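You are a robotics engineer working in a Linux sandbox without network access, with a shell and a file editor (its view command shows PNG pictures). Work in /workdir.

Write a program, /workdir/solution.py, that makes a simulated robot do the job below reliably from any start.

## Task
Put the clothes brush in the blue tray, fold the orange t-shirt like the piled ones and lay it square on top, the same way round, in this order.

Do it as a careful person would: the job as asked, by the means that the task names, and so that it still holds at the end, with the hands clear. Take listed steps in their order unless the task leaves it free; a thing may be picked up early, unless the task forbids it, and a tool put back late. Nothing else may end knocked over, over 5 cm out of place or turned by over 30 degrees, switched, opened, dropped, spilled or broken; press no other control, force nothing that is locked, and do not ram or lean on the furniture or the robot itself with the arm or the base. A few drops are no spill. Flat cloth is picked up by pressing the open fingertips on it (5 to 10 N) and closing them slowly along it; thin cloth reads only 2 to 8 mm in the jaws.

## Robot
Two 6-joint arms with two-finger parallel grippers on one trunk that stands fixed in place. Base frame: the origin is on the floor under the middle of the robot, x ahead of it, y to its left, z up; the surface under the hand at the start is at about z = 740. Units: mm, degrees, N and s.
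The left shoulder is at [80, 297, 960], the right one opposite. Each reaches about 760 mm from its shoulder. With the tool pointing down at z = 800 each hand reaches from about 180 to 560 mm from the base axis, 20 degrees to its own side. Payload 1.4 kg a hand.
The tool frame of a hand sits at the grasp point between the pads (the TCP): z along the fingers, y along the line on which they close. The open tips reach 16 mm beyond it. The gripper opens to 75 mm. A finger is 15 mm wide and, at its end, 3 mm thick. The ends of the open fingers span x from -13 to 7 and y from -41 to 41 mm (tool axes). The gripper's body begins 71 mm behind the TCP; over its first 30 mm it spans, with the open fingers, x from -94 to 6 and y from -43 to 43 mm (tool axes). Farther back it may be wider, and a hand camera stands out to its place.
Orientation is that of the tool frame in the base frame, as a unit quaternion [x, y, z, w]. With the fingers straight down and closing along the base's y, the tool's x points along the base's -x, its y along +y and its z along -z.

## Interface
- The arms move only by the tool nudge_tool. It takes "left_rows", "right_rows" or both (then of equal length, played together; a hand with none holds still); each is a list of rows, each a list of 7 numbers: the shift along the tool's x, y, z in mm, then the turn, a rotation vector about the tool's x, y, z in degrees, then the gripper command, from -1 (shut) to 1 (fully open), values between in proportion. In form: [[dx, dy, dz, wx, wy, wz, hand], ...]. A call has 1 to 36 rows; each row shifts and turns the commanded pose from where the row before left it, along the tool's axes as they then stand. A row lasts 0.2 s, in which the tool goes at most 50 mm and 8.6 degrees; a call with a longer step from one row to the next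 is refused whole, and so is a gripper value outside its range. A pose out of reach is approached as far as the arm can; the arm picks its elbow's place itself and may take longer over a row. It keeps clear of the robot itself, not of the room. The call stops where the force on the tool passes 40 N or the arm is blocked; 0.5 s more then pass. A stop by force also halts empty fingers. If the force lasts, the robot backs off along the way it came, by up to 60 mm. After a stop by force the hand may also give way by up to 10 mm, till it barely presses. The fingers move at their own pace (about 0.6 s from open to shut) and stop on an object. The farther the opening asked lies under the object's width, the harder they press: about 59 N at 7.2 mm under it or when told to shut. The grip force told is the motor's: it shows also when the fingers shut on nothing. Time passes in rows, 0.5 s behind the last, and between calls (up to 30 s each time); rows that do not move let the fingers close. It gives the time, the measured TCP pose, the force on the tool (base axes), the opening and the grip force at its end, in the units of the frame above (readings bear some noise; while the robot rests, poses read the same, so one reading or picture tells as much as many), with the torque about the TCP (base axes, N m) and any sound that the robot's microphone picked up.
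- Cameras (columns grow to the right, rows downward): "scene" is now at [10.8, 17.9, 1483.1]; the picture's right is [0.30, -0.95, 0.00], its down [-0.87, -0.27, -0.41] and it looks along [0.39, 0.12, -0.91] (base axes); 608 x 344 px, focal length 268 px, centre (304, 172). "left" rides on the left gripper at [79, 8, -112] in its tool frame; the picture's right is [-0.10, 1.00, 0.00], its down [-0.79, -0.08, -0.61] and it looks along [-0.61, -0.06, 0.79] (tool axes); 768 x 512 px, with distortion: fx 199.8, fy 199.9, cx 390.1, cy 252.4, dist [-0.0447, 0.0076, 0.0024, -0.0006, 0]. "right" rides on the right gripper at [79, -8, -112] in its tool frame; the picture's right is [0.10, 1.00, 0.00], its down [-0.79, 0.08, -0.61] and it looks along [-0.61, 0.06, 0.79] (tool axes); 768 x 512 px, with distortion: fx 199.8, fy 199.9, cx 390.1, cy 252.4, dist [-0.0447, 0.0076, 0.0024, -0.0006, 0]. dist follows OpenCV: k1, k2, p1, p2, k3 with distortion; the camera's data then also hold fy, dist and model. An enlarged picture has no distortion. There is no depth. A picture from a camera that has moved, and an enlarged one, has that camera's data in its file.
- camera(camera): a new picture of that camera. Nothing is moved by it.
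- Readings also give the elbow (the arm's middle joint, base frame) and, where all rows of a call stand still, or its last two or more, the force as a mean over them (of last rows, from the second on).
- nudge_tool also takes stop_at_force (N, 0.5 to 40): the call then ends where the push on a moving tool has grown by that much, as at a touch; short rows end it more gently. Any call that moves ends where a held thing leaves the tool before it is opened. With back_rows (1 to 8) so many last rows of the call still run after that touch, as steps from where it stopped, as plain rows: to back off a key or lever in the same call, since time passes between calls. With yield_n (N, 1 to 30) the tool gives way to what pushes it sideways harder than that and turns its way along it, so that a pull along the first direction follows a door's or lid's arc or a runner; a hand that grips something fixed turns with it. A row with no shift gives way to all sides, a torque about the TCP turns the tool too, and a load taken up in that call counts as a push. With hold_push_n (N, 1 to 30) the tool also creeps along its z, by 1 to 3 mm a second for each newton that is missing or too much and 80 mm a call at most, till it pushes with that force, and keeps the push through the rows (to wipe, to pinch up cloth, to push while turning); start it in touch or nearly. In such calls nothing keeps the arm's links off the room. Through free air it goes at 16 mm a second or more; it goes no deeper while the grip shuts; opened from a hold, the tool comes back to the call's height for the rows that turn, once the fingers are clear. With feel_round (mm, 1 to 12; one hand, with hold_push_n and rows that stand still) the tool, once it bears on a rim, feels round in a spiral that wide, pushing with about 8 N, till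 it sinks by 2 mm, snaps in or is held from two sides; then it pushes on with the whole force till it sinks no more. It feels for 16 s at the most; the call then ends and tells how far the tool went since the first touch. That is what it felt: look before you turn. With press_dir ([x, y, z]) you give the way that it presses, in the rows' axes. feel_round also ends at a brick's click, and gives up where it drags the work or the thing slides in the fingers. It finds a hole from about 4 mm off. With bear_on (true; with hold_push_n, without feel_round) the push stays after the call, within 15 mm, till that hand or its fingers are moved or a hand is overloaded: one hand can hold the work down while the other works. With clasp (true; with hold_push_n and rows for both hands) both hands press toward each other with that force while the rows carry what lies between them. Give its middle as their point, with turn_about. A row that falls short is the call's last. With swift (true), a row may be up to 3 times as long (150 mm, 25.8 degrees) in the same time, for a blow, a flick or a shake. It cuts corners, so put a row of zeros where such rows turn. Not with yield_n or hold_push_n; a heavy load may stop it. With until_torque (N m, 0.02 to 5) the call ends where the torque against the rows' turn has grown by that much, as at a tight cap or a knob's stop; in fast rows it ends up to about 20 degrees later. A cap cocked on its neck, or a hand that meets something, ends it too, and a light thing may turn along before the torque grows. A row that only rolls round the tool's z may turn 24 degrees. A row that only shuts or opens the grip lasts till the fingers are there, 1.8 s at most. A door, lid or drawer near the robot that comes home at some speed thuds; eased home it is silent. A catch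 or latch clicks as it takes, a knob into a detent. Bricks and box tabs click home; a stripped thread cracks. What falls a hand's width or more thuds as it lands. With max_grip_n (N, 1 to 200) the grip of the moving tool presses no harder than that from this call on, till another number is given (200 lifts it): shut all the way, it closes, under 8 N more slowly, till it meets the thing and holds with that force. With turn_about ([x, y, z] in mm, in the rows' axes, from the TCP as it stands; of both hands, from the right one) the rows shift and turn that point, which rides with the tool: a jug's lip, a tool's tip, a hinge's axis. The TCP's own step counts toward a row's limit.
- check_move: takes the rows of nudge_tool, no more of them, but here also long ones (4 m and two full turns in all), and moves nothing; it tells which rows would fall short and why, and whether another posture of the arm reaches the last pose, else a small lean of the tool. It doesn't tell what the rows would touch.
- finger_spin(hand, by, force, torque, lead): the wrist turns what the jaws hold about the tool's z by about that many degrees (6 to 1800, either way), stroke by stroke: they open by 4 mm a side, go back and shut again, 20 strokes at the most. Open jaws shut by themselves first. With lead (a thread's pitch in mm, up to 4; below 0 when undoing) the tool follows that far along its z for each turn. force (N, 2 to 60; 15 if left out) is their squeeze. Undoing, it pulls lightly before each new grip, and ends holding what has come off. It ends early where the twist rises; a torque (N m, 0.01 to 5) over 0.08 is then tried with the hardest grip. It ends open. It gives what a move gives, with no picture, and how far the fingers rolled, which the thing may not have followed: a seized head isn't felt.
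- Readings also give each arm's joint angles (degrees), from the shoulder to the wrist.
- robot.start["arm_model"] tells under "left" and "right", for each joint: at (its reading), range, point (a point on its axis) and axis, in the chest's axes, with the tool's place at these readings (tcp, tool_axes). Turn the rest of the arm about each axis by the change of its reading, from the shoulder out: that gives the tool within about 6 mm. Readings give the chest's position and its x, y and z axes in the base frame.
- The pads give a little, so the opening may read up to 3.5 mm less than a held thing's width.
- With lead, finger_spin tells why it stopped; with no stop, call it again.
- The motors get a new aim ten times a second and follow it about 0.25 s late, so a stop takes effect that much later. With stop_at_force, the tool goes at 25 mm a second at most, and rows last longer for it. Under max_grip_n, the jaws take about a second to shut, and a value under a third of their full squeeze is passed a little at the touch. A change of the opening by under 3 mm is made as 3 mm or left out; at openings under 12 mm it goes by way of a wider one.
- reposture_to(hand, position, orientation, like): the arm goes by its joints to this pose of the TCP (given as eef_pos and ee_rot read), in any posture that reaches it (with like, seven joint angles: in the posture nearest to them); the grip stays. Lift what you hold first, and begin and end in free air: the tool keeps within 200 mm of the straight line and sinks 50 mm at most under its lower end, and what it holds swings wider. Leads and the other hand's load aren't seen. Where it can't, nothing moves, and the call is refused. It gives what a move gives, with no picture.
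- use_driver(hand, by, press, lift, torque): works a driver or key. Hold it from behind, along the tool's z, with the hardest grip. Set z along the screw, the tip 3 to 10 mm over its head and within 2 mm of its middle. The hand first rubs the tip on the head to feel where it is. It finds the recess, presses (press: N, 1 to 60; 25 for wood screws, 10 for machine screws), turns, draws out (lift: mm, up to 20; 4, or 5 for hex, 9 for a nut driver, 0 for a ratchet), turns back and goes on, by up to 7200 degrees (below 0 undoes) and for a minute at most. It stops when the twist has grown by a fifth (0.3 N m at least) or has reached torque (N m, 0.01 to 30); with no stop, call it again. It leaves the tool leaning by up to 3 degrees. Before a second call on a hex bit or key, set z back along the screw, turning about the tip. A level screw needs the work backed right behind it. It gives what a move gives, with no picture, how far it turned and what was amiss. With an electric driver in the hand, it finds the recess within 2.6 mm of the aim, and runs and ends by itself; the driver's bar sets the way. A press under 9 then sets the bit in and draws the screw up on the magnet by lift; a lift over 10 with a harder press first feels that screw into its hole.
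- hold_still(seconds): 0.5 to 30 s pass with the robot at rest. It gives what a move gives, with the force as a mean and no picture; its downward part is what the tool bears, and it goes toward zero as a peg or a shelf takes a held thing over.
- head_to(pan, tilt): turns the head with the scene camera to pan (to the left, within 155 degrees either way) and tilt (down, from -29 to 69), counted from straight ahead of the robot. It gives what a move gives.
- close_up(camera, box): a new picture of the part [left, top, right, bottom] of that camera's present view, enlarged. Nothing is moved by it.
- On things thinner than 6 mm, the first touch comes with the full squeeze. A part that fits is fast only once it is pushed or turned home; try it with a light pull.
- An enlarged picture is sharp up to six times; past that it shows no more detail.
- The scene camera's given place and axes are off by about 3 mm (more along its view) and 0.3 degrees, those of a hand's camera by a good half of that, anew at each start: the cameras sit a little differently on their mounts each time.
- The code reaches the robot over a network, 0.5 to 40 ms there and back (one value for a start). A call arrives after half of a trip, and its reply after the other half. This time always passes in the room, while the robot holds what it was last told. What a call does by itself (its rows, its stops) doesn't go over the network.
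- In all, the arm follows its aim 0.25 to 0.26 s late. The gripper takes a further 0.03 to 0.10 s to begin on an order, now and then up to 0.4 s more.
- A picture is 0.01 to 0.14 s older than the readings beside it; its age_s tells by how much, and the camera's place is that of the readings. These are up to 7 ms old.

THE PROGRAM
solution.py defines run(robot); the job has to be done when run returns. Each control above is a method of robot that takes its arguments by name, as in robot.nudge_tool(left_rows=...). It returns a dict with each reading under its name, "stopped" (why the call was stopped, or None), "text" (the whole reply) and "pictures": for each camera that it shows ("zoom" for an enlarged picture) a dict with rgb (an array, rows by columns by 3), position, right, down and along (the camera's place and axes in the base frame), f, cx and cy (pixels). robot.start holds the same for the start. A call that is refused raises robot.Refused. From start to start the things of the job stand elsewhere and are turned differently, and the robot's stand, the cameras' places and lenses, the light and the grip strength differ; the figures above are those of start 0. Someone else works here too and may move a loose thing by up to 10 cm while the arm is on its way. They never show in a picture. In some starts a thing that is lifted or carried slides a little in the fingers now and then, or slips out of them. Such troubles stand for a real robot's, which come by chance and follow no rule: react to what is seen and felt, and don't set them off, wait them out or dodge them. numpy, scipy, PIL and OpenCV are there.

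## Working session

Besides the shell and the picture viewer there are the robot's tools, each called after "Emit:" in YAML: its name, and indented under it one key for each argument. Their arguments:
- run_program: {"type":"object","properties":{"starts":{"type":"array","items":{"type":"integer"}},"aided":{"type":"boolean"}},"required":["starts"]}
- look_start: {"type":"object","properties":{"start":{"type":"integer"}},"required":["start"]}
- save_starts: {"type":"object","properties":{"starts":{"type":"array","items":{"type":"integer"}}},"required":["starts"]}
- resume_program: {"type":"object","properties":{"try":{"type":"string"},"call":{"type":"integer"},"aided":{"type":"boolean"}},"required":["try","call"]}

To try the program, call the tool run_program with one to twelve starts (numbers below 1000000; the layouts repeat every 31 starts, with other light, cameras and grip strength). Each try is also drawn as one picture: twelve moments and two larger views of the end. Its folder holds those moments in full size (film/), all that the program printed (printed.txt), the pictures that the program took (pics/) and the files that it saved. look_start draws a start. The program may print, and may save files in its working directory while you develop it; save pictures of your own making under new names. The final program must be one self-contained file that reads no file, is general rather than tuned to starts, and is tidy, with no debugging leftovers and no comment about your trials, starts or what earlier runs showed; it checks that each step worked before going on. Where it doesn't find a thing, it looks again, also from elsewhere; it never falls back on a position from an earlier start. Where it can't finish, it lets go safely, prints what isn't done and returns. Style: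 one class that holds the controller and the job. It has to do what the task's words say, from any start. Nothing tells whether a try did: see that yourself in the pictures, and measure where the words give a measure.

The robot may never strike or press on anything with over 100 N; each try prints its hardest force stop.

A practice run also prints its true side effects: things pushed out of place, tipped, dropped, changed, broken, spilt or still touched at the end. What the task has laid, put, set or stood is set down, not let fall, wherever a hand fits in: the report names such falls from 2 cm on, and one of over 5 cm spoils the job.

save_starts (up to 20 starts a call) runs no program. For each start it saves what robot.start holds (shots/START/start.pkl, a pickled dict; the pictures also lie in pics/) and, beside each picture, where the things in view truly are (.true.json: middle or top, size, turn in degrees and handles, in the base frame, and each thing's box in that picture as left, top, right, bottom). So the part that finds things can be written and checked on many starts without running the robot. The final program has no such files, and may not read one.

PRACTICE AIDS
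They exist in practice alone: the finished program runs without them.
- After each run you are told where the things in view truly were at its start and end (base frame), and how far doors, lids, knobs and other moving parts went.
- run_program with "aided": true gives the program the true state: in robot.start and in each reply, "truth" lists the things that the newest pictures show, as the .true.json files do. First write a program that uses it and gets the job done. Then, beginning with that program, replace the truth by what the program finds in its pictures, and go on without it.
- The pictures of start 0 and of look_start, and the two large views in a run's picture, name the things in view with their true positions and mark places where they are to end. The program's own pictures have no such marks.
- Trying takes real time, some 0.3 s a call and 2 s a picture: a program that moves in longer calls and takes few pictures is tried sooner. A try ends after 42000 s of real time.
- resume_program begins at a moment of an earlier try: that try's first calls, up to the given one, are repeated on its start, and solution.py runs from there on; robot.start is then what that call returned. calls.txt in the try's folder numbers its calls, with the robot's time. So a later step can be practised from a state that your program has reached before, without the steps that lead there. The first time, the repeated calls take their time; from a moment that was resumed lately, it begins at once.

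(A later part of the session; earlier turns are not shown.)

```bash
cd /workdir; sed -n 760,1076p dev/job.py
```

```text
            self.outline, sightings = self.search("t-shirt", self.find_shirt), []
            for place in np.array(LOOKOUTS[hand], float):
                out = heading(place[:2] - self.shoulder(hand))
                yaw = out + np.clip(wrapped(heading(self.outline.mean(0) - place[:2]) - out), -80, 80)
                joints = self.reach({hand: (place, lean(toward(out), self.tilt_for(hand, place[:2])) @ facing(yaw))})
                self.play(self.transit(joints) + [joints] * 2)
                sightings.append(self.sighting(hand))
            arm, share = self.fit_arm(hand, sightings)
            if share > 0.75:
                self.arms[hand] = arm
                return

    def stow_brush(self):
        for _ in range(7):
            seen = self.search("brush, tray or pile", lambda p: self.find_things(p, ("brush", "tray", "pile")))
            ends = local(self.things["tray"], placed(self.things["brush"], [[-60, 0], [60, 0]]))
            if np.all(np.abs(ends) < np.array(TRAY_SIZE) / 2 - [3, 15]):
                return
            self.attempt(self.move_brush, seen)
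        raise Halt("the brush does not stay in the tray")

    def hold_over(self, thing, spot, z):
        """The right hand's joints with its fingertips at this spot, closing across the thing."""
        options = []
        for yaw in (bearing(thing), bearing(thing) + 180):
            wish = facing(yaw)
            joints = self.reach({"right": (at_height(spot, z), wish)})
            tip, rot = self.pose("right", joints["right"])
            misfit = np.linalg.norm(tip - at_height(spot, z)) + swing(rot, wish)
            options.append((misfit + 5 * abs(joints["right"][5]), joints))
        return min(options, key=lambda o: o[0])[1]

    def move_brush(self, seen):
        """Takes the brush to the tray, or back to where it lay if the tray has been moved meanwhile."""
        brush, tray = self.things["brush"], self.things["tray"]
        grasp = self.hold_over(brush, brush[:2, 2], TABLE + 5)
        outward = unit(tray[:2, 2] - self.shoulder("right")) * 0.3 * self.tilt_for("right", tray[:2, 2])
        place = self.hold_over(tray, tray[:2, 2] + outward, TABLE + 4)
        (_, taken), (tip, laid) = (self.pose("right", q["right"]) for q in (grasp, place))
        off_centre = laid @ taken.T @ brush[:, 0] * unseen(seen["brush"], BRUSH_SIZE[0]) / 2
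        if off_centre.any():
            place = self.plan([{"right": (tip + off_centre * [1, 1, 0], laid)}], place)[0]
        from_table, from_tray = ([q] + self.raised(q, (8, 16, 24, 34, 48, 75)) for q in (grasp, place))
        self.play(self.transit(from_table[-1]) + [from_table[-2]] * 2, 75.0)
        if self.moved(seen["brush"], brown, TABLE + 23):
            raise Setback("the brush has been moved")
        self.play(from_table[-3::-1] + [grasp] * 2)
        if self.read_tip("right")[2] > TABLE + 22:
            raise Setback("a finger has landed on the brush")
        self.play([grasp] * 3, 0.0)
        if abs(self.state["right_grip_width"] - BRUSH_SIZE[1]) > 8:
            raise Setback("the brush is not in the jaws")
        self.play(from_table[1:])
        self.play(self.transit(from_tray[-1], TABLE + 90))
        if not self.holds("right"):
            raise Setback("the brush has slipped out")
        way = from_tray
        if self.moved(seen["tray"], bluish, TABLE + 14):
            way = from_table
            self.play(self.transit(way[-1], TABLE + 90))
        self.play(way[-2::-1] + [way[0]])
        self.release(["right"], 54.0)

    def fold_shirt(self):
        self.measure_shirt()
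        self.fold_side(1)
        x, y = placed(self.shirt, self.cuffs[-1]) - self.shoulder("left")
        if np.hypot(x, y) > 700:
            closer = self.shirt[:2, 2] + [0, -y - np.sqrt(max(670 ** 2 - x ** 2, 300 ** 2))]
            self.move_shirt(closer, {"left": (370, 20), "right": (100, 20)})
        self.fold_side(-1)
        self.centre_line()
        hem = np.array([max(245.0, self.front + 5), self.lane(125)])
        for tolerance in (15, 35):
            if np.linalg.norm(self.shirt[:2, 2] - hem) > tolerance or abs(bearing(self.shirt)) > tolerance / 3:
                self.move_shirt(hem, {"left": (360, -15), "right": (100, -40)}, 0.0)
        self.fold_in_half()

    def lane(self, half_width):
        """How far to the left the shirt's middle must lie to keep this clear of the pile and the tray."""
        corners = np.array([[1, 1], [1, -1], [-1, 1], [-1, -1]]) / 2
        edge = max(placed(self.things[name], corners * size)[:, 1].max()
                   for name, size in (("pile", FOLDED_SIZE), ("tray", TRAY_SIZE)))
        return max(70.0, edge + half_width)

    def measure_shirt(self):
        """Sets the frame of the flat shirt by its sleeves' tips and its hem."""
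        self.outline = self.search("t-shirt", self.find_shirt)
        left, right = self.outline[np.argmax(self.outline[:, 1])], self.outline[np.argmin(self.outline[:, 1])]
        chest = frame((left + right) / 2, heading(left - right) - 90)
        u, v = local(chest, self.outline).T
        self.shirt = chest @ frame([np.median(u[(u < u.min() + 25) & (v < 0) & (v > -150)]), 0], 0)
        self.front = self.shirt[0, 2] - 42
        self.cuffs = {side: local(self.shirt, outermost(self.outline, toward(bearing(self.shirt) + side * 70), 13))
                      for side in (1, -1)}

    def move_shirt(self, hem, spots, ahead=None):
        """Slides the shirt, pressed at these places on it, till its hem is at this place."""
        way = hem - self.shirt[:2, 2]
        goal = frame(hem + 8 * unit(way), bearing(self.shirt) if ahead is None else ahead)
        motion = goal @ np.linalg.inv(self.shirt)
        yaws = {"left": -10, "right": 20}
        tilts = {h: max(self.tilt_for(h, placed(f, p)) for f in (self.shirt, goal)) for h, p in spots.items()}
        presses = {h: (placed(self.shirt, p), yaws[h], tilts[h]) for h, p in spots.items()}
        self.attempt(self.slide, presses, motion, bearing(motion))
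        self.follow_shirt(motion)

    def fold_side(self, side):
        """Folds the left (1) or right (-1) side in: first the corner of the hem, then the sleeve."""
        half = self.edge(side, 20, 60)
        for miss in range(4):
            if self.edge(side, 5, 45) < half - 25:
                break
            inset = 12 + 3 * miss
            corner = placed(self.shirt, [24, side * (self.edge(side, 20, 28) - inset)])
            self.attempt(self.flip, side, corner, [24, side * (2 * HEM_LINE - half + inset)], 0, 0, 0.8)
            self.follow_shirt()
        for miss in range(4):
            if self.edge(side, 250, 520) < 160:
                break
            u, v = self.cuffs[side]
            cuff = outermost(self.outline, toward(bearing(self.shirt) + side * 85), 13 + 3 * miss)
            self.attempt(self.flip, side, cuff, [u, 2 * side * SLEEVE_LINE - v], 35, -25, 0.65)
            self.follow_shirt()
        if self.edge(side, 0, 520) > 160:
            raise Halt("a side of the t-shirt does not stay folded")

    def flip(self, side, start, goal, yaw_start, yaw_end, rise):
        """Pinches the cloth at start and lays it over, in an arc, at the place goal on the shirt."""
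        end, ahead = placed(self.shirt, goal), bearing(self.shirt)
        outward = toward(ahead + side * 90)
        wish = facing(ahead + side * yaw_start, self.tilt_for("left", start, -14))
        first, offset = self.pinch({"left": (start, wish)})["left"]
        last = lean(outward, 45) @ facing(ahead + side * yaw_end, self.tilt_for("left", end, -5))
        radius = abs((start - end) @ outward) / 2
        arc = [{"left": (at_height(start + offset + (end - start) * (1 - np.cos(np.pi * s)) / 2,
                                   TABLE + 4 + 14 * s + rise * radius * np.sin(np.pi * s)), blend(first, last, s))}
               for s in np.linspace(0, 1, int(radius / 14) + 5)[1:]]
        self.play(self.plan(arc))
        self.release(["left"])

    def centre_line(self):
        """Sets the shirt's frame on the middle of the strip that it has become; gives the strip's length."""
        for _ in range(2):
            spots = np.linspace(25, 430, 10)
            middles = [(self.edge(1, u - 3, u + 3) - self.edge(-1, u - 3, u + 3)) / 2 for u in spots]
            slope, offset = np.polyfit(spots, middles, 1)
            self.shirt = self.shirt @ frame([0, offset], np.degrees(slope))
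        u, v = local(self.shirt, self.outline).T
        hem = np.median(u[(u < 60) & (np.abs(v) < 70)])
        self.shirt = self.shirt @ frame([hem, 0], 0)
        return u.max() - hem

    def fold_in_half(self):
        for _ in range(4):
            length = box_of(self.outline, bearing(self.shirt))[1]
            if abs(length - FOLDED_SIZE[0]) < 50:
                return
            if length < 400:
                break
            self.attempt(self.lay_hem_on_collar)
            self.outline = self.search("t-shirt", self.find_shirt)
        raise Halt("the t-shirt does not fold in half")

    def lay_hem_on_collar(self, lift=245.0):
        """Lifts the hem by both corners, which draws the collar back by half as much, and lays the hem on it."""
        length, ahead = self.centre_line(), bearing(self.shirt)
        across = {"left": self.edge(1, 10, 30) - 18, "right": 18 - self.edge(-1, 10, 30)}
        tilts, farther = {"left": -15, "right": 25}, {"left": 0, "right": 5}
        u, v = local(self.shirt, self.outline).T
        corners = {h: placed(self.shirt, [u[np.abs(v - a) < 8].min() + 12, a]) for h, a in across.items()}
        grips = self.pinch({h: (corners[h], facing(ahead + 90, tilts[h])) for h in HANDS}, 36.0)

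        def both(along, height, pitch=10):
            return {h: (at_height(placed(self.shirt, [along, across[h]]) + offset, TABLE + height),
                        lean(toward(ahead), pitch) @ rot) for h, (rot, offset) in grips.items()}

        self.play(self.plan([both(12 + 8 * s, lift * s, 10 * s) for s in np.linspace(0, 1, 17)[1:]]))
        end = length - 0.52 * lift - 22
        self.play(self.plan([both(end - d, min(lift, 26 + 0.93 * d + 15 * np.sin(np.pi * min(1, d / 240))))
                             for d in np.linspace(end - 20, 8, 19)[1:]]))
        lag = self.shortfall()
        last = {h: (p + lag[h] * [1, 1, 0] + [farther[h], 0, 0], r) for h, (p, r) in both(end, 26).items()}
        self.play(self.plan([last] * 2))
        self.release(HANDS)

    def stack_shirt(self):
        for _ in range(3):
            self.turn_round()
            model = self.inspect_pile(PILE_TOP - 2)[1]
            self.attempt(self.lay_on_pile)
            self.park()
            self.outline = self.find_shirt(self.photograph())
            if self.outline is None:
                return self.check_stack(model)
        raise Halt("the folded t-shirt cannot be picked up")

    def check_stack(self, model):
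        outline, top = self.inspect_pile(PILE_TOP + 12)
        if top is None:
            raise Halt("the t-shirt does not lie face up")
        if model is not None and np.linalg.norm(top[:2, 2] - model[:2, 2]) > 55:
            raise Halt("the t-shirt does not lie like the one under it")
        pile = self.things["pile"]
        edges = local(pile, outline)
        low, high = edges.min(0), edges.max(0)
        overhang = (np.maximum(high, -low) - np.array(FOLDED_SIZE) / 2).max()
        if overhang > 32 or abs(wrapped(bearing(top) - bearing(pile))) > 15:
            raise Halt("the t-shirt does not lie square on the pile")
        off_centre = (local(pile, top[:2, 2]) - (low + high) / 2)[1]
        if abs(off_centre) > 24 or (high - low - FOLDED_SIZE).max() > 32:
            raise Halt("a side of the t-shirt has come unfolded")

    def measure_package(self, ahead):
        """Sets the frame of the folded shirt, whose collar points about this way: its middle, square to the fold."""
        box = box_of(self.outline, ahead)[0]
        u, v = local(box, self.outline).T
        spots = np.linspace(v.min(), v.max(), 21)[2:-2]
        near = np.array([u[np.abs(v - s) < 3].min() for s in spots])
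        on_fold = near < np.median(near) + 14
        f = box @ frame([0, 0], -np.degrees(np.polyfit(spots[on_fold], near[on_fold], 1)[0]))
        points = local(f, self.outline)
        self.shirt = f @ frame((points.min(0) + points.max(0)) / 2, 0)

    def follow_package(self, expected):
        """Looks at the folded shirt, and finds the way it points by laying its last outline on the new one."""
        before, self.outline = self.outline, self.search("t-shirt", self.find_shirt)
        tree, options = cKDTree(self.outline), []
        for quarter in range(4):
            box = box_of(self.outline, expected + 90 * quarter)[0]
            motion = register(before, self.outline, box @ np.linalg.inv(self.shirt))
            misfit = tree.query(placed(motion, before))[0].mean()
            options.append((misfit + abs(wrapped(bearing(box) - expected)) / 75, bearing(box)))
        self.measure_package(min(options)[1])

    def turn_round(self, grip=0.94):
        """Twists the package clockwise under the left hand till its collar points at the robot.

        The cloth follows the hand's turn by the share grip.
        """
        self.measure_package(bearing(self.shirt))
        for _ in range(6):
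            goal = np.array([max(365.0, self.front + 150), max(40.0, self.things["pile"][1, 2] + 312)])
            missing, centre = wrapped(177 - bearing(self.shirt) + 90) - 90, self.shirt[:2, 2]
            stretch = np.linalg.norm(placed(self.shirt, [-112, 55]) - self.shoulder("right"))
            stroke, detour = np.clip(missing / grip, -220, 220), 120.0
            if abs(missing) < 20:
                if np.linalg.norm(goal - centre) < 60:
                    if stretch < 550:
                        return
                    goal = centre - (stretch - 528) * toward(20)
                stroke = detour = 0.0
            yaw = heading((centre + goal) / 2 - self.shoulder("left")) - stroke / 2
            motion = frame(goal, stroke) @ frame(-centre, 0)
            self.attempt(self.slide, {"left": (centre, yaw, 0.0)}, motion, stroke, detour)
            self.follow_package(bearing(self.shirt) + stroke * grip)
        raise Halt("the folded t-shirt does not turn round")

    def lay_on_pile(self):
        """Lifts the package by its fold and lays it on the pile, collar first, toward the robot.

        The hands hold it well inside the corners, where the folded-in sleeves hang in balance.
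        """
        package, pile = self.shirt @ frame([0, 0], 180), self.things["pile"]
        u, v = local(package, self.outline).T
        ahead, fold, hang = bearing(package), v[u > u.max() - 60], np.ptp(u) - 22
        near_end = 50 - np.ptp(u) / 2
        far_end = near_end + hang - 6
        across, tilts = {"left": fold.max() - 47, "right": fold.min() + 42}, {"left": 37, "right": -25}

        # At full stretch the left hand leans over and swings the cloth to the right, so the aim is moved left.
        stretch = np.linalg.norm(placed(pile, [far_end, across["left"]]) - self.shoulder("left"))
        pile = pile @ frame([0, np.clip((stretch - 705) / 8, 0, 7)], 0)
        across["left"] += np.clip(1.2 * (stretch - 774), 0, 19)
        along = {h: u[np.abs(v - a) < 8].max() - 13 for h, a in across.items()}
        grips = self.pinch({h: (placed(package, [along[h], across[h]]), facing(ahead - 90, tilts[h])) for h in HANDS},
                           47.0, 10.0, TABLE + 5, 3.4)
        held = np.array([np.mean(list(along.values())), (fold.max() + fold.min()) / 2])

        def both(x, y, z, angle, apart):
            places = {h: [along[h], across[h] + apart * s] - held for h, s in zip(HANDS, (1, -1))}
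            return {h: (at_height(placed(frame([x, y], angle), places[h]) + offset, z), turn(UP, angle - ahead) @ rot)
                    for h, (rot, offset) in grips.items()}

        def over_table(back, z):
            return (*placed(package, held - [back, 0]), z, ahead, 0.0)

        def over_pile(forward, height, apart=0.0):
            return (*placed(pile, [forward, 0]), PILE_TOP + height, bearing(pile), apart)

        far = over_pile(far_end, hang + 25)
        lift = [over_table(0, TABLE + 5), over_table(30, TABLE + 90), over_table(40, far[2])]
        carry = np.linspace(0, np.pi, int(np.linalg.norm(np.subtract(far, lift[-1])[:2]) / 50) + 5)[1:]
        course = (spaced(lift, [0.04, 0.12, 0.24, 0.38, 0.52, 0.66, 0.8, 0.92, 1])
                  + spaced([lift[-1], far], (1 - np.cos(carry)) / 2))
        steps = self.plan([both(*point) for point in course])
        self.play(steps + [steps[-1]] * 6)

        # The soft arms sag by different amounts, so the hands are levelled for the way down.
        lag, shares = self.shortfall(), 1 - np.linspace(1, 0, 17) ** 1.3
        level = dict(zip(HANDS, np.array([0.5, -0.5]) * (lag["left"][2] - lag["right"][2])))
        lay = [far] + [over_pile(far_end + (near_end - far_end) * s, z + 22 * s, 3 * s) for s, z in drape(hang)]
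        self.play(self.plan([{h: (p + level[h] * (1 - s ** 2) * UP, r) for h, (p, r) in both(*point).items()}
                             for s, point in zip(shares, spaced(lay, shares))]))

        # The opened fingers brush the pinched edge flat, as far as the chest allows without twisting the hands.
        lag, stroke, here = self.shortfall(), np.clip(pile[0, 2] + near_end - 196, 0, 40), dict(self.joints)
        sweep = [both(*over_pile(near_end - stroke * s, 18, 3 + 20 * s)) for s in np.linspace(0.125, 1, 5)]
        steps = self.plan([{h: (p + lag[h] * UP, r) for h, (p, r) in goals.items()} for goals in sweep])
        axes = {h: self.pose(h, q)[1] for h, q in here.items()}
        steps = takewhile(lambda step: all(swing(self.pose(h, q)[1], axes[h]) < 25 for h, q in step.items()), steps)
        self.play([here] * 3 + list(steps), 35.0)
        self.release(HANDS, 35.0)


def run(robot):
    ShirtFolder(robot).run()
```

```bash
cd /workdir; ls runs/076*/ runs/076*/*/pics 2>/dev/null | head -40; ls runs | tail -20; cat dev/gw.txt | head -80; cat dev/harness.py; cat dev/full.py; cat dev/probe2.py
```

```text
runs/076_start850/:
calls.txt
film
film.png
pics
printed.txt
solution.py
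070_start840
070_start841
071_start842
071_start843
071_start844
071_start845
071_start846
071_start847
071_start848
071_start849
071_start850
071_start851
072_start850
073_start837
074_start804
075_start843
076_start850
077_start837
078_start804
079_start843
044:620 l6.5 r7.9 -> l6.0 r7.2 | L,R 20. -7.
044:622 l1.6 r8.4 -> l1.6 r7.8 | L,R 39. 26.
044:625 l8.3 r7.4 -> l7.4 r4.1 | L,R 17. 11.
044:632 l7.0 r7.4 -> l6.2 r4.5 | L,R 15. -14.
044:634 l8.2 r8.5 -> l7.5 r7.5 | L,R 18. -9.
044:636 l17.2 r17.8/l6.7 r6.7 -> l6.3 r6.3 | L,R 16. -2.
044:638 l8.8 r5.9 -> l5.2 r5.9 | L,R 29. 0.
044:639 l6.8 r2.2 -> l6.3 r2.2 | L,R 36. 21.
044:641 l6.0 r6.2 -> l5.5 r5.8 | L,R 8. 1.
044:646 l8.0 r8.7 -> l4.2 r4.9 | L,R 10. -8.
044:650 l6.1 r7.5 -> l6.1 r7.2 | L,R 15. -10.
047:622 l3.6 r8.2 -> l3.2 r7.0 | L,R 30. 16.
047:629 l6.7 r7.1 -> l6.1 r6.5 | L,R 20. 10.
047:636 l6.5 r7.3 -> l3.8 r6.5 | L,R 12. -3.
047:638 l7.3 r8.0 -> l6.6 r7.3 | L,R 30. 5.
047:641 l7.6 r8.5 -> l7.1 r7.6 | L,R 16. 6.
049:639 l8.6 r8.2 -> l4.8 r7.3 | L,R 14. -10.
049:653 l7.5 r5.4 -> l4.8 r5.1 | L,R 22. -16.
049:659 l15.8 r15.7/l6.7 r8.3 -> l6.5 r7.4 | L,R 10. -2.
049:660 l6.5 r7.8 -> l5.8 r5.1 | L,R 16. 11.
049:667 l5.2 r5.8 -> l4.9 r5.6 | L,R 13. 4.
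049:668 l7.9 r9.1 -> l4.6 r7.7 | L,R 12. -1.
049:669 l7.6 r8.9 -> l4.0 r4.6 | L,R 14. -17.
049:671 l8.1 r7.8 -> l7.1 r7.1 | L,R 12. 3.
049:672 l8.7 r6.1 -> l6.7 r5.8 | L,R 7. 1.
049:684 l7.8 r6.8 -> l7.4 r6.5 | L,R 14. -10.
049:698 l8.7 r7.3 -> l3.6 r6.6 | L,R 16. -5.
049:700 l7.2 r7.6 -> l6.5 r6.8 | L,R 13. 13.
053:713 l7.0 r6.4 -> l7.0 r6.4 | L,R 7. 6.
053:714 l16.2 r16.8/l5.6 r6.3 -> l5.3 r5.9 | L,R 16. -14.
053:716 l6.7 r7.6 -> l6.4 r7.1 | L,R 18. -16.
053:717 l15.8 r15.7/l7.6 r8.9 -> l3.7 r7.3 | L,R 11. 10.
053:718 l15.6 r17.4/l7.4 r7.9 -> l6.5 r7.3 | L,R 9. 3.
053:722 l8.5 r8.5 -> l6.9 r7.3 | L,R 11. 1.
053:725 l4.8 r6.3 -> l4.6 r6.1 | L,R 6. 2.
053:727 l8.3 r7.3 -> l7.8 r6.9 | L,R 11. -8.
053:731 l8.2 r8.8 -> l7.7 r7.7 | L,R 12. 1.
053:736 l5.0 r8.3 -> l4.7 r7.9 | L,R 7. 4.
053:739 l8.2 r7.4 -> l7.4 r6.8 | L,R 12. 2.
053:742 l3.9 r6.8 -> l3.4 r6.5 | L,R 6. 6.
058:744 l7.9 r7.6 -> l7.3 r6.9 | L,R 18. -11.
058:745 l6.2 r7.8 -> l6.2 r7.4 | L,R 9. -6.
058:748 l6.9 r7.2 -> l5.2 r4.7 | L,R 24. -1.
058:753 l8.7 r8.8 -> l7.8 r7.7 | L,R 12. 9.
058:756 l8.9 r6.9 -> l5.0 r6.3 | L,R 23. -7.
058:758 l4.3 r8.6 -> l4.0 r4.9 | L,R 17. 1.
058:761 l8.2 r6.0 -> l7.4 r5.8 | L,R 10. 13.
058:762 l7.3 r8.2 -> l4.0 r7.6 | L,R 12. 4.
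058:764 l6.2 r5.8 -> l5.8 r5.5 | L,R 13. 4.
058:766 l3.1 r5.4/l7.9 -> l3.8 r5.2 | L,R 15. 0.
058:769 l6.0 r8.6 -> l5.7 r7.3 | L,R 16. 5.
058:771 l3.8 r8.8 -> l3.8 r8.0 | L,R 40. -6.
059:771 l3.1 r5.9/l7.7 -> l7.0 r5.9 | L,R 36. -5.
060:771 l7.3 r5.9 -> l3.8 r5.9 | L,R 50. 1.
061:756 l7.3 r5.6 -> l6.6 r5.6 | L,R 15. -5.
062:756 l6.3 r5.3 -> l4.6 r5.3 | L,R 26. -11.
066:801 l6.1 r7.2 -> l4.9 r7.0 | L,R 5. 2.
066:802 l7.8 r6.5 -> l7.1 r6.2 | L,R 9. -14.
066:804 l6.7 r6.1 -> l6.2 r5.9 | L,R 7. 4.
import os,sys,time,pickle,builtins,re,traceback,glob
import job,vis
from job import *
def log(*a):
    with open('log.txt','a') as f: builtins.print(*a,file=f)
def startno(): return int(re.search(r'start(\d+)',os.getcwd())[1])
KEEP=('aim','joints','astray','gap','shirt','outline','front','things','cuffs','rest','arms','models')
class Rob:
    """counts and logs the calls"""
    def __init__(s,r,n=0): s.r=r; s.start=r.start; s.Refused=r.Refused; s.n=n; s.c=None; s.t0=time.time()
    def __getattr__(s,name):
        f=getattr(s.r,name)
        def g(**k):
            s.n+=1; r=f(**k)
            if name in('nudge_tool','reposture_to'):
                fr=[x.name for x in traceback.extract_stack()[:-1] if x.name not in('play','g','attempt','<lambda>')]
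                o=f"{s.n} [{r['clock']:.1f}/{time.time()-s.t0:.0f}] {fr[-1]} {'REPOSTURE ' if name[0]=='r' else ''}{r['stopped'] or ''}"
                for h in HANDS:
                    if h+'_rows' in k or k.get('hand')==h:
                        p,R=s.c.pose(h,np.radians(np.array(r[h+'_joint angles'])[JOINTS]))
                        o+=f" | {h[0]} {np.round(p).astype(int)} z{np.round(R[:,2],2)} F{np.round(r[h+'_contact_force']).astype(int)} w{r[h+'_grip_width']}"
                log(o)
                for l in r['text'].split('\n'):
                    kk=l.split(':')[0]
                    if not any(x in kk for x in ('clock','_eef','_ee_rot','_force','_torque','_grip','_joint','_elbow','joints allow','chest','head pan','_mean','truth','stops so far')): log('      !',l)
            return r
        return g
class Dev(ShirtFolder):
    def __init__(s,robot,resume=None):
        """resume: (try, name of a saved mark)"""
        saved=pickle.load(open(f'/workdir/runs/{resume[0]}/mark_{resume[1]}.pkl','rb')) if resume else None
        R=Rob(robot,saved['n'] if saved else 0)
        if saved: R.start=saved['start']
        ShirtFolder.__init__(s,R); R.c=s; s.k=0; s.nudge=None
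        if saved:
            for k in KEEP:
                if k in saved: setattr(s,k,saved[k])
            s.state=saved['state']; s.view=saved['view']; s.scene=saved['scene']
    def mark(s,name):
        strip=lambda d:{k:v for k,v in d.items() if k not in('pictures','truth')}
        d={k:getattr(s,k) for k in KEEP if hasattr(s,k)}; d.update(n=s.robot.n,start=strip(s.robot.start),state=strip(s.state),view=s.view,scene=s.scene)
        pickle.dump(d,open(f'mark_{name}.pkl','wb')); log('MARK',name,s.robot.n)
    def photograph(s,view=VIEWS[0],*a):
        p=ShirtFolder.photograph(s,view,*a); s.last=p
        fr=[x.name for x in traceback.extract_stack()[:-1] if x.name not in('search','attempt','<lambda>','photograph','follow_shirt')]
        s.k+=1; tag=fr[-1]
        if tag in('moved',): vis.save(f'c{s.k:02d}_{fr[-2]}.png',p['rgb'])
        elif tag in('collar_drag',): vis.save(f'x{s.k:02d}_{tag}.png',p['rgb'])
        elif tag=='inspect_pile': s.draw_pile(p,'print')
        else: vis.save(f'x{s.k:02d}_{tag}.png',vis.topdown(p,170,800,-560,560,z=745,s=1.0))
        return p
    def attempt(s,action,*a):
        try: action(*a)
        except Setback as e: log('SETBACK',action.__name__,e); s.let_go()
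    def find_things(s,p,names):
        f=ShirtFolder.find_things(s,p,names)
        log('things',f and {k:(s.things[k][:2,2].round().tolist(),float(round(bearing(s.things[k]),1)),np.round(box_of(f[k])[1:]).tolist()) for k in f}); return f
    def follow_shirt(s,motion=np.eye(3)):
        ShirtFolder.follow_shirt(s,motion); us=[15,70,130,190,250,310,370,420,455]
        log('shirt',s.shirt[:2,2].round(),round(bearing(s.shirt),1),'L',[int(s.edge(1,u-2,u+2)) for u in us],'R',[int(s.edge(-1,u-2,u+2)) for u in us])
    def search(s,name,finder):
        f=ShirtFolder.search(s,name,finder)
        if name=='t-shirt' and area(f)<75000:
            b=box_of(f); log('package',b[0][:2,2].round(),round(bearing(b[0]),1),np.round(b[1:]),'fill',round(area(f)/b[1]/b[2],3))
        return f
    def inspect_pile(s,z):
        o,f=ShirtFolder.inspect_pile(s,z); l=local(s.things['pile'],o); h=np.array(FOLDED_SIZE)/2
        log('stack print',f is not None and (local(s.things['pile'],f[:2,2]).round().tolist(),float(round(bearing(f)-bearing(s.things['pile']),1))),'far,left',(l.max(0)-h).round(),'near,right',(-l.min(0)-h).round()); return o,f
    def measure_package(s,e):
        ShirtFolder.measure_package(s,e); log('packframe',s.shirt[:2,2].round(),round(bearing(s.shirt),1),np.ptp(local(s.shirt,s.outline),axis=0).round())
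    def measure_shirt(s):
        ShirtFolder.measure_shirt(s); log('flat',s.shirt[:2,2].round(),round(bearing(s.shirt),1))
    def sight_error(s,hand,spot,**k):
        orig=s.from_above; got=[]
        s.from_above=lambda *a:(got.append(orig(*a)),got[-1])[1]
        r=ShirtFolder.sight_error(s,hand,spot,**k); del s.from_above
        im=np.clip(got[0].transpose(1,2,0)*200,0,255).astype(np.uint8)[::-1,::-1]; im=cv2.resize(im,None,fx=2,fy=2); w=im.shape[0]//2
        for o,col in ((0*r,(0,0,255)),(r,(0,255,0))):
            K=w-2*(s.outline+o-np.round(spot)); cv2.polylines(im,[K[:,::-1].astype(np.int32)],True,col,1)
        cv2.circle(im,(w,w),3,(255,255,0)); vis.save(f'h{s.k:02d}_{hand}.png',im); log('sight',hand,np.round(spot),r.round()); return r
    def fit_arm(s,h,S):
        a,sh=ShirtFolder.fit_arm(s,h,S); log('cal',h,round(sh,2),[len(x[2]) for x in S],np.degrees(a['offset']).round(1).tolist(),(a['tcp']-s.models[h]['tcp']).round().tolist()); pickle.dump((S,s.outline),open(f'sight_{h}.pkl','wb')); return a,sh
    def fold_shirt(s): s.mark('flat'); ShirtFolder.fold_shirt(s)
    def fold_in_half(s): s.mark('strip'); ShirtFolder.fold_in_half(s)
    def turn_round(s): s.mark('half'); ShirtFolder.turn_round(s); s.mark('turned')
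    def pile_picture(s,name='pile',park=True):
        park and s.park(); c=s.things['pile'][:2,2]
        px=s.project(s.scene,[[c[0]+x,c[1]+y,TABLE+30] for x in(-170,190) for y in(-180,180)]); size=s.scene['rgb'].shape[1::-1]
        p=s.robot.close_up(camera='scene',box=np.r_[np.clip(px.min(0),0,size),np.clip(px.max(0),0,size)].tolist())['pictures']['zoom']
        s.draw_pile(p,name)
    def draw_pile(s,p,name):
        c=s.things['pile'][:2,2]; x0,x1,y0,y1=int(c[0])-160,int(c[0])+170,int(c[1])-160,int(c[1])+160
        im=vis.topdown(p,x0,x1,y0,y1,z=795,s=1.5,grid=False).copy()
        K=placed(s.things['pile'],np.array([[1,1],[1,-1],[-1,-1],[-1,1]])/2*FOLDED_SIZE)
        cv2.polylines(im,[np.c_[(y1-K[:,1])*1.5,(x1-K[:,0])*1.5].astype(np.int32)],True,(0,255,0),1)
        s.k+=1; vis.save(f'x{s.k:02d}_{name}.png',im)
    def top_view(s):
        c=s.things['pile'][:2,2]
        q=s.reach({'right':(np.array([c[0]+40,c[1],930.]),facing(0,-15))}); s.play(s.transit(q),75.)
        p=s.robot.camera(camera='right')['pictures']['right']
        x0,x1,y0,y1=int(c[0])-160,int(c[0])+170,int(c[1])-160,int(c[1])+160
        v=s.from_above(p,783,(x0,x1),(y0,y1)); m=cv2.morphologyEx(orange(*v).astype(np.uint8),cv2.MORPH_OPEN,np.ones((3,3),np.uint8))
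        cs=[k for k in cv2.findContours(m,cv2.RETR_EXTERNAL,cv2.CHAIN_APPROX_NONE)[0] if cv2.contourArea(k)>300]
        X,Y=np.meshgrid(np.arange(x0,x1,2/3),np.arange(y0,y1,2/3),indexing='ij'); px=s.project(p,np.stack([X,Y,X*0+783],-1)).astype(np.float32)-0.5
        im=np.ascontiguousarray(cv2.remap(p['rgb'],px[...,0],px[...,1],cv2.INTER_CUBIC)[::-1,::-1])
        if cs:
            o=np.vstack(cs)[:,0,::-1]+np.array([x0,y0],float); f=s.things['pile']; l=local(f,o); f=f@frame((l.min(0)+l.max(0))/2,0)
            b=box_of(o,0); log('TOP size',np.ptp(l,axis=0).round(),'box',np.round(b[1:]),'angle',round(bearing(b[0])-bearing(f),1),'cam',np.round(p['position']-[*c,0]))
            K=placed(f,np.array([[1,1],[1,-1],[-1,-1],[-1,1]])/2*FOLDED_SIZE)
            cv2.polylines(im,[np.c_[(y1-K[:,1])*1.5,(x1-K[:,0])*1.5].astype(np.int32)],True,(0,255,0),1)
        s.k+=1; vis.save(f'x{s.k:02d}_top.png',im); s.park()
    def peek(s,name):
        s.snap(name,((150,750),(-620,200)) if name!='hang' else ((150,750),(-300,400)))
    def film(s,cuts):
        '''splits the 17-step lay and takes side pictures'''
        play=s.play
        def shot():
            s.k+=1; p=s.robot.camera(camera='left')['pictures']['left']; P=s.things['pile']
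            U,Z=np.meshgrid(np.arange(240,-130,-1.),np.arange(1060,740,-1.))
            px=s.project(p,np.concatenate([placed(P,np.stack([U,U*0+85],-1)),Z[...,None]],-1)).astype(np.float32)-.5
            im=cv2.remap(p['rgb'],px[...,0],px[...,1],cv2.INTER_LINEAR); cv2.rectangle(im,(240-122,1060-781),(240+122,319),(0,255,0))
            vis.save(f'x{s.k:02d}_side.png',im); s.snap('back',((200,700),(P[1,2]-230,P[1,2]+170)))
        def p(steps,gaps=None):
            if len(steps)==17 and gaps is None and traceback.extract_stack()[-2].name=='lay_on_pile':
                for a,b in zip([0]+cuts,cuts+[17]): play(steps[a:b]); b<17 and shot()
            else: play(steps,gaps)
        s.play=p
    def bye(s):
        s.park(); s.robot.head_to(pan=80,tilt=-20)
    def snap(s,name,box=((150,800),(-560,400))):
        px=s.project(s.scene,[[x,y,TABLE] for x in box[0] for y in box[1]]); size=s.scene['rgb'].shape[1::-1]
        p=s.robot.close_up(camera='scene',box=np.r_[np.clip(px.min(0),0,size),np.clip(px.max(0),0,size)].tolist())['pictures']['zoom']
        s.k+=1; vis.save(f'x{s.k:02d}_{name}.png',p['rgb'])
    def see(s): s.outline=s.search('t-shirt',s.find_shirt)
def variant(first): return int(os.path.basename(os.getcwd())[:3])-first
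import sys; sys.path.insert(0,'/workdir/dev')
from harness import *
def run(robot):
    c=Dev(robot); c.run(); c.pile_picture(park=True)
import numpy as np
def run(robot):
    s=robot.start
    print({k:s[k] for k in s if k.endswith('grip_width') or k.endswith('eef_pos') or k.endswith('contact_force')})
    p=robot.camera(camera='scene')['pictures']['scene']
    m=(np.array(s['left_eef_pos'])+s['right_eef_pos'])/2-[60,0,0]
    r=m-p['position']; d=r@p['along']; x=p['cx']+p['f']*(r@p['right'])/d; y=p['cy']+p['f']*(r@p['down'])/d
    robot.close_up(camera='scene',box=[x-90,y-50,x+90,y+52])
    for h in ('left','right'): robot.close_up(camera=h,box=[270,150,510,310])
    robot.head_to(pan=80,tilt=-20)
```

```bash
cd /workdir; ls runs/07[6-9]*/pics; python - <<'E'
import cv2,glob,numpy as np
rows=[]
for d in sorted(glob.glob('runs/07[6-9]*')):
    fs=sorted(glob.glob(d+'/pics/*_zoom.png'))[-3:]
    ims=[cv2.resize(cv2.imread(f),(520,340)) for f in fs]
    cv2.putText(ims[0],d[5:],(5,20),0,0.7,(0,0,0),2)
    rows.append(np.hstack(ims))
cv2.imwrite('dev/t.png',np.vstack(rows))
E
```

```text
runs/076_start850/pics:
136_scene.json
136_scene.png
137_zoom.json
137_zoom.png
138_zoom.json
138_zoom.png
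139_zoom.json
139_zoom.png

runs/077_start837/pics:
140_scene.json
140_scene.png
141_zoom.json
141_zoom.png
142_zoom.json
142_zoom.png
143_zoom.json
143_zoom.png

runs/078_start804/pics:
133_scene.json
133_scene.png
134_zoom.json
134_zoom.png
135_zoom.json
135_zoom.png
136_zoom.json
136_zoom.png

runs/079_start843/pics:
134_scene.json
134_scene.png
135_zoom.json
135_zoom.png
136_zoom.json
136_zoom.png
137_zoom.json
137_zoom.png
```

View /workdir/dev/t.png

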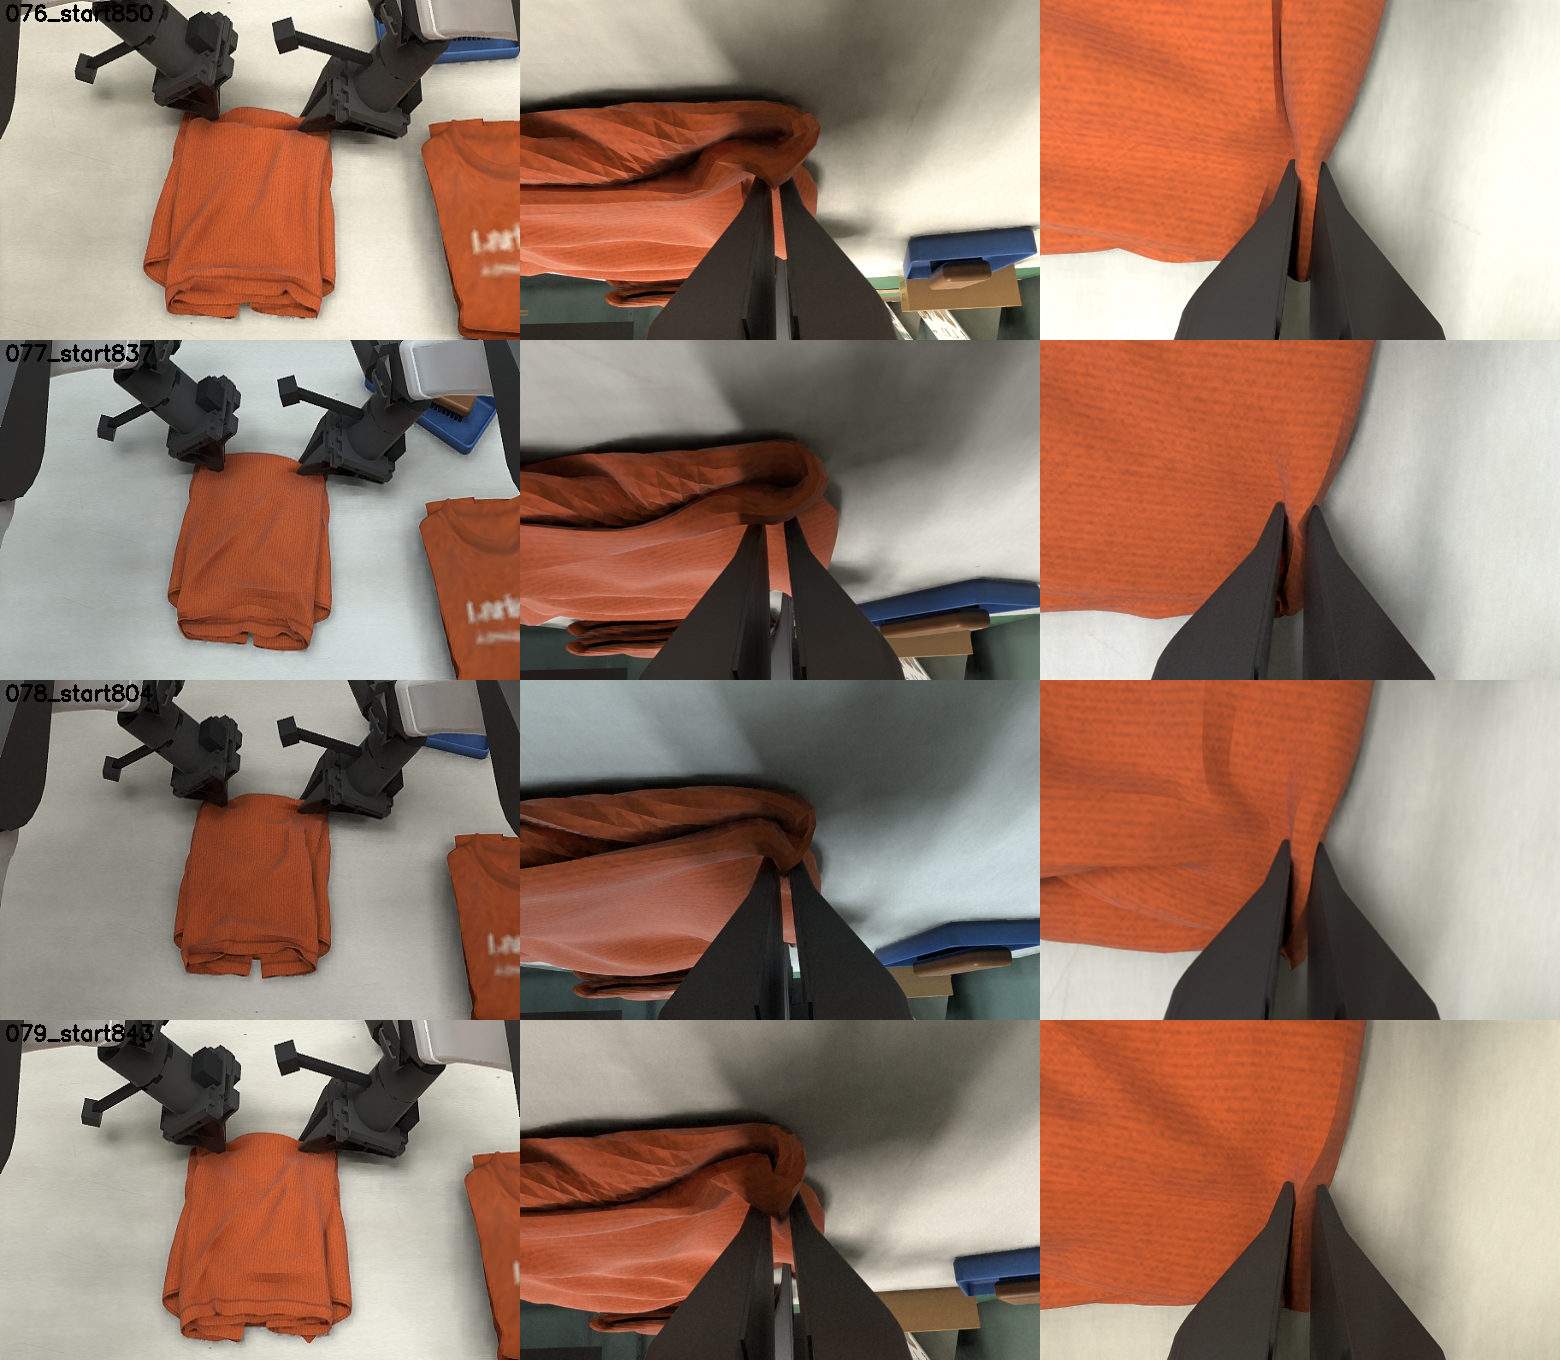

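```bash
cd /workdir; sed -n 103,116p runs/070_start837/calls.txt | cut -c1-260; ls runs/*/mark_turned.pkl | awk -F/ '{print $2}' | tail -75 | tr '\n' ' '; echo; ls dev; cat runs/066_start801/solution.py | head -60; cat dev/meas.py
```

```text
103 230.7 s close_up
104 230.9 s close_up
105 237.0 s nudge_tool
106 237.0 s close_up
107 237.1 s camera
108 237.2 s camera
109 239.7 s nudge_tool
110 252.3 s nudge_tool
111 258.5 s nudge_tool
112 262.5 s nudge_tool
113 264.7 s nudge_tool
114 267.0 s nudge_tool
115 273.2 s nudge_tool
116 273.2 s close_up
024_start496 024_start508 024_start512 025_start529 025_start531 025_start536 025_start539 025_start545 025_start551 032_start559 032_start563 032_start568 032_start574 032_start579 032_start586 039_start591 039_start607 039_start608 039_start610 044_start620 044_start622 044_start625 044_start632 044_start634 044_start636 044_start638 044_start639 044_start641 044_start646 044_start650 047_start622 047_start629 047_start636 047_start638 047_start641 049_start639 049_start653 049_start659 049_start660 049_start667 049_start668 049_start669 049_start671 049_start672 049_start684 049_start698 049_start700 053_start713 053_start714 053_start716 053_start717 053_start718 053_start722 053_start725 053_start727 053_start731 053_start736 053_start739 053_start742 058_start744 058_start745 058_start748 058_start753 058_start756 058_start758 058_start761 058_start762 058_start764 058_start766 058_start769 058_start771 066_start801 066_start802 066_start804 
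__pycache__
cal1.py
cal2.py
cal3.py
cal4.py
cal5.py
cal6.py
cal7.py
cal8.py
cd.py
col.py
colfit.py
colmodel.pkl
colmodel_mir.pkl
colq.pkl
core.py
core_old.py
crop.py
d817.py
d817b.py
dchk.py
dmv.py
dry.py
e1.py
e2.py
e3.py
ed.py
ev.py
ev2.py
exp.py
exp1.py
exp2.py
fin.py
full.py
fw.py
gw.py
gw.txt
harness.py
hf.py
hf2.py
hk.py
job.py
job_v1.py
job_v10.py
job_v11.py
job_v12.py
job_v13.py
job_v14.py
job_v15.py
job_v2.py
job_v3.py
job_v4.py
job_v5.py
job_v6.py
job_v7.py
job_v8.py
job_v9.py
kin.py
lg.sh
lib.py
m0.png
m16.png
m24.png
m8.png
meas.py
mkpk.py
mont.py
mp.py
multi.sh
off.py
pk.pkl
pk.py
probe.py
probe2.py
row.py
seq.py
steps.py
summ.py
t.png
t1.png
t1.py
t10.py
t11.py
t12.py
t13.py
t14.py
t15.py
t16.py
t2.py
t3.py
t4.py
t5.py
t6.py
t7.py
t8.py
t9.py
t_hk.png
tmp
tmp_tray.py
u.png
vis.py
import sys; sys.path.insert(0,'/workdir/dev')
from harness import *
def run(robot):
    c=Dev(robot); c.run(); c.pile_picture(park=True)
# meas.py RUN... : edges of the top shirt against the true pile, from the last enlarged picture
from dry import *
import vis,glob,sys,re,os
for a in sys.argv[1:]:
  for d in sorted(glob.glob(f'/workdir/runs/{a}*')):
    n=int(re.search(r'start(\d+)',d)[1]); P=layout(n)[0]['pile']
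    p=vis.loadpic(sorted(glob.glob(f'{d}/pics/*zoom.png'))[-1]); V,U=np.meshgrid(np.arange(170,-170,-1.),np.arange(175,-160,-1.))
    def at(z):
        px=vis.project(p,np.concatenate([placed(P,np.stack([U,V],-1)),U[...,None]*0+z],-1)).astype(np.float32)-.5
        im=cv2.remap(p['rgb'],px[...,0],px[...,1],cv2.INTER_LINEAR).astype(np.float32); w=np.percentile(im.reshape(-1,3),93,axis=0)
        r,g,b=cv2.GaussianBlur(im/w,(0,0),1).transpose(2,0,1)
        m=cv2.morphologyEx(orange(r,g,b).astype(np.uint8),cv2.MORPH_OPEN,np.ones((5,5),np.uint8))
        c=max(cv2.findContours(m,cv2.RETR_EXTERNAL,cv2.CHAIN_APPROX_NONE)[0],key=cv2.contourArea)
        return cv2.fillPoly(m*0,[c],1)>0,b
    m,b=at(797); ml,_=at(785); mt,b=at(803)
    ins=cv2.distanceTransform(mt.astype(np.uint8),cv2.DIST_L2,3)>28; w=np.maximum(b-np.median(b[ins])-.1,0)[ins]
    pts=np.c_[U[ins],V[ins]]; line=np.linalg.eigh(np.cov(pts.T,aweights=w))[1][:,1]
    right=-V[m].min()-107.5; left=V[ml&(U>70)].max()-107.5
    print(os.path.basename(d),f'L{n%31:2d} right {right:4.0f} left(shoulder) {left:4.0f} width {215+right+left:4.0f} far {U[m].max()-122:4.0f} print {np.average(pts,0,w).round()} turn {wrapped(heading(line)-90,180):4.1f}')
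```

```bash
cd /workdir; grep -H "MARK turned" runs/058*/log.txt runs/066*/log.txt | sed 's/runs.//; s/.log.txt:MARK turned//' | tr '\n' ';'; echo; cat runs/062_start756/solution.py; cat dev/fin.py; cat dev/gw.py; grep -n "turned" -A16 runs/058_start771/log.txt | cut -c1-200
```

```text
058_start744 98;058_start745 106;058_start748 102;058_start753 98;058_start756 102;058_start758 112;058_start761 99;058_start762 102;058_start764 102;058_start766 98;058_start769 98;058_start771 108;066_start801 98;066_start802 98;066_start804 98;
import sys; sys.path.insert(0,'/workdir/dev')
from harness import *
def run(robot):
    st=startno(); c=Dev(robot,(f'058_start{st}','turned'))
    job.TUCK,job.DEEPER=[((0,0),(12,0)),((15,0),(0,0))][variant(59)%2]
    c.see(); c.lay_on_pile(); c.inspect_pile(PILE_TOP+12); c.pile_picture()
# fin.py RUN... : the last enlarged picture of each try, mapped in the true frame of the pile
from dry import *
import vis,glob,sys,re,os
ims=[]; k=-1
for a in sys.argv[1:]:
  if a[0]=='-': k=int(a); continue
  for d in sorted(glob.glob(f'/workdir/runs/{a}*')):
    n=int(re.search(r'start(\d+)',d)[1]); P=layout(n)[0]['pile']
    p=vis.loadpic(sorted(glob.glob(f'{d}/pics/*zoom.png'))[k]); V,U=np.meshgrid(np.arange(150,-150,-1.),np.arange(165,-160,-1.))
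    px=vis.project(p,np.concatenate([placed(P,np.stack([U,V],-1)),U[...,None]*0+792],-1)).astype(np.float32)-.5
    im=cv2.remap(p['rgb'],px[...,0],px[...,1],cv2.INTER_LINEAR); w=np.percentile(im.reshape(-1,3),93,axis=0); im=np.clip(im*(215/w),0,255).astype(np.uint8)
    cv2.rectangle(im,(150-107,165-122),(150+107,165+122),(0,255,0))
    for sv in(-1,1):
        for su in(-1,1):
            c=(150+sv*132,165+su*147); cv2.line(im,c,(c[0]-sv*30,c[1]),(0,0,255)); cv2.line(im,c,(c[0],c[1]-su*30),(0,0,255))
    cv2.putText(im,f'{os.path.basename(d).replace("_start",":")} L{n%31}',(90,12),0,0.42,(0,0,0),1); ims.append(im)
cols=min(len(ims),6); ims+=[ims[0]*0]*(-len(ims)%cols)
vis.save('/workdir/dev/t.png',np.vstack([np.hstack(ims[i:i+cols]) for i in range(0,len(ims),cols)]))
import glob,re,os,numpy as np
rows=[]
for f in sorted(glob.glob('/workdir/runs/0*/log.txt')):
    L=open(f).read().split('\n'); d=os.path.basename(os.path.dirname(f))
    if int(d[:3])<44: continue
    i=[k for k,l in enumerate(L) if ' lay_on_pile ' in l and '|' in l]
    if not i: continue
    m=[k for k,l in enumerate(L[:i[0]]) if 'MARK turned' in l]
    g=[l for l in L[(m[-1] if m else 0):i[0]] if ' gather ' in l]
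    w=lambda l:[f'{h}{x}' for h,x in re.findall(r'\| (\w) .*?w([\d.]+)',l)]
    st=[l for l in L if l.startswith('stack print')]
    s=re.search(r'far,left \[(.*?)\] near,right \[(.*?)\]',st[-1]) if st else None
    print(d[:3]+':'+d[9:],'/'.join(' '.join(w(l)) for l in g),'->',' '.join(w(L[i[0]])),'| L,R',*( [s[1].split()[-1],s[2].split()[-1]] if s else []))
96:MARK turned 108
97-stack print ([-32.0, 9.0], -0.0) far,left [-9.  1.] near,right [  3. -11.]
98-110 [251.5/1846] pinch  | l [478 121 754] z[ 0.04 -0.61 -0.79] F[0 0 7] w46.9 | r [488   4 748] z[-0.    0.27 -0.96] F[2 0 5] w46.9
99-sight left [478. 124.] [-6. 13.]
100-sight right [485.   6.] [-11.   1.]
101-114 [254.3/1939] pinch  | l [467 133 752] z[ 0.02 -0.61 -0.79] F[0 0 9] w46.9 | r [473   4 745] z[-0.02  0.3  -0.95] F[-2 -2 10] w46.9
102-115 [261.4/2181] gather  | l [463 131 751] z[ 0.01 -0.63 -0.78] F[0 0 8] w3.8 | r [469   6 745] z[-0.04  0.31 -0.95] F[-1 -1  9] w8.8
103-116 [267.7/2341] lay_on_pile  | l [ 437 -179 1026] z[ 0.15 -0.77 -0.61] F[0 1 0] w3.8 | r [ 437 -311 1023] z[ 0.07  0.29 -0.95] F[ 1  0 -1] w8.0
104-117 [271.8/2442] lay_on_pile  | l [ 229 -187  821] z[ 0.   -0.63 -0.78] F[0 0 2] w3.8 | r [ 230 -317  807] z[ 0.01  0.31 -0.95] F[ 0 -2  2] w8.0
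105-118 [274.1/2508] lay_on_pile  | l [ 208 -181  806] z[-0.2  -0.64 -0.74] F[0 1 2] w35.0 | r [ 207 -330  799] z[-0.33  0.24 -0.91] F[-1  2  4] w35.3
106-119 [276.3/2558] release  | l [ 209 -127  871] z[-0.26 -0.58 -0.78] F[ 1 -2 -2] w34.6 | r [ 219 -343  892] z[-0.39  0.22 -0.9 ] F[ 1 -1 -2] w35.0
107-120 [281.1/2569] park  | l [310 560 936] z[ 0.14  0.08 -0.99] F[-3 -3 -3] w74.9 | r [ 313 -538  944] z[ 0.06 -0.05 -1.  ] F[-1  2 -1] w74.9
108-stack print ([-1.0, -3.0], -0.6) far,left [ 3. 40.] near,right [ 5. -6.]
```

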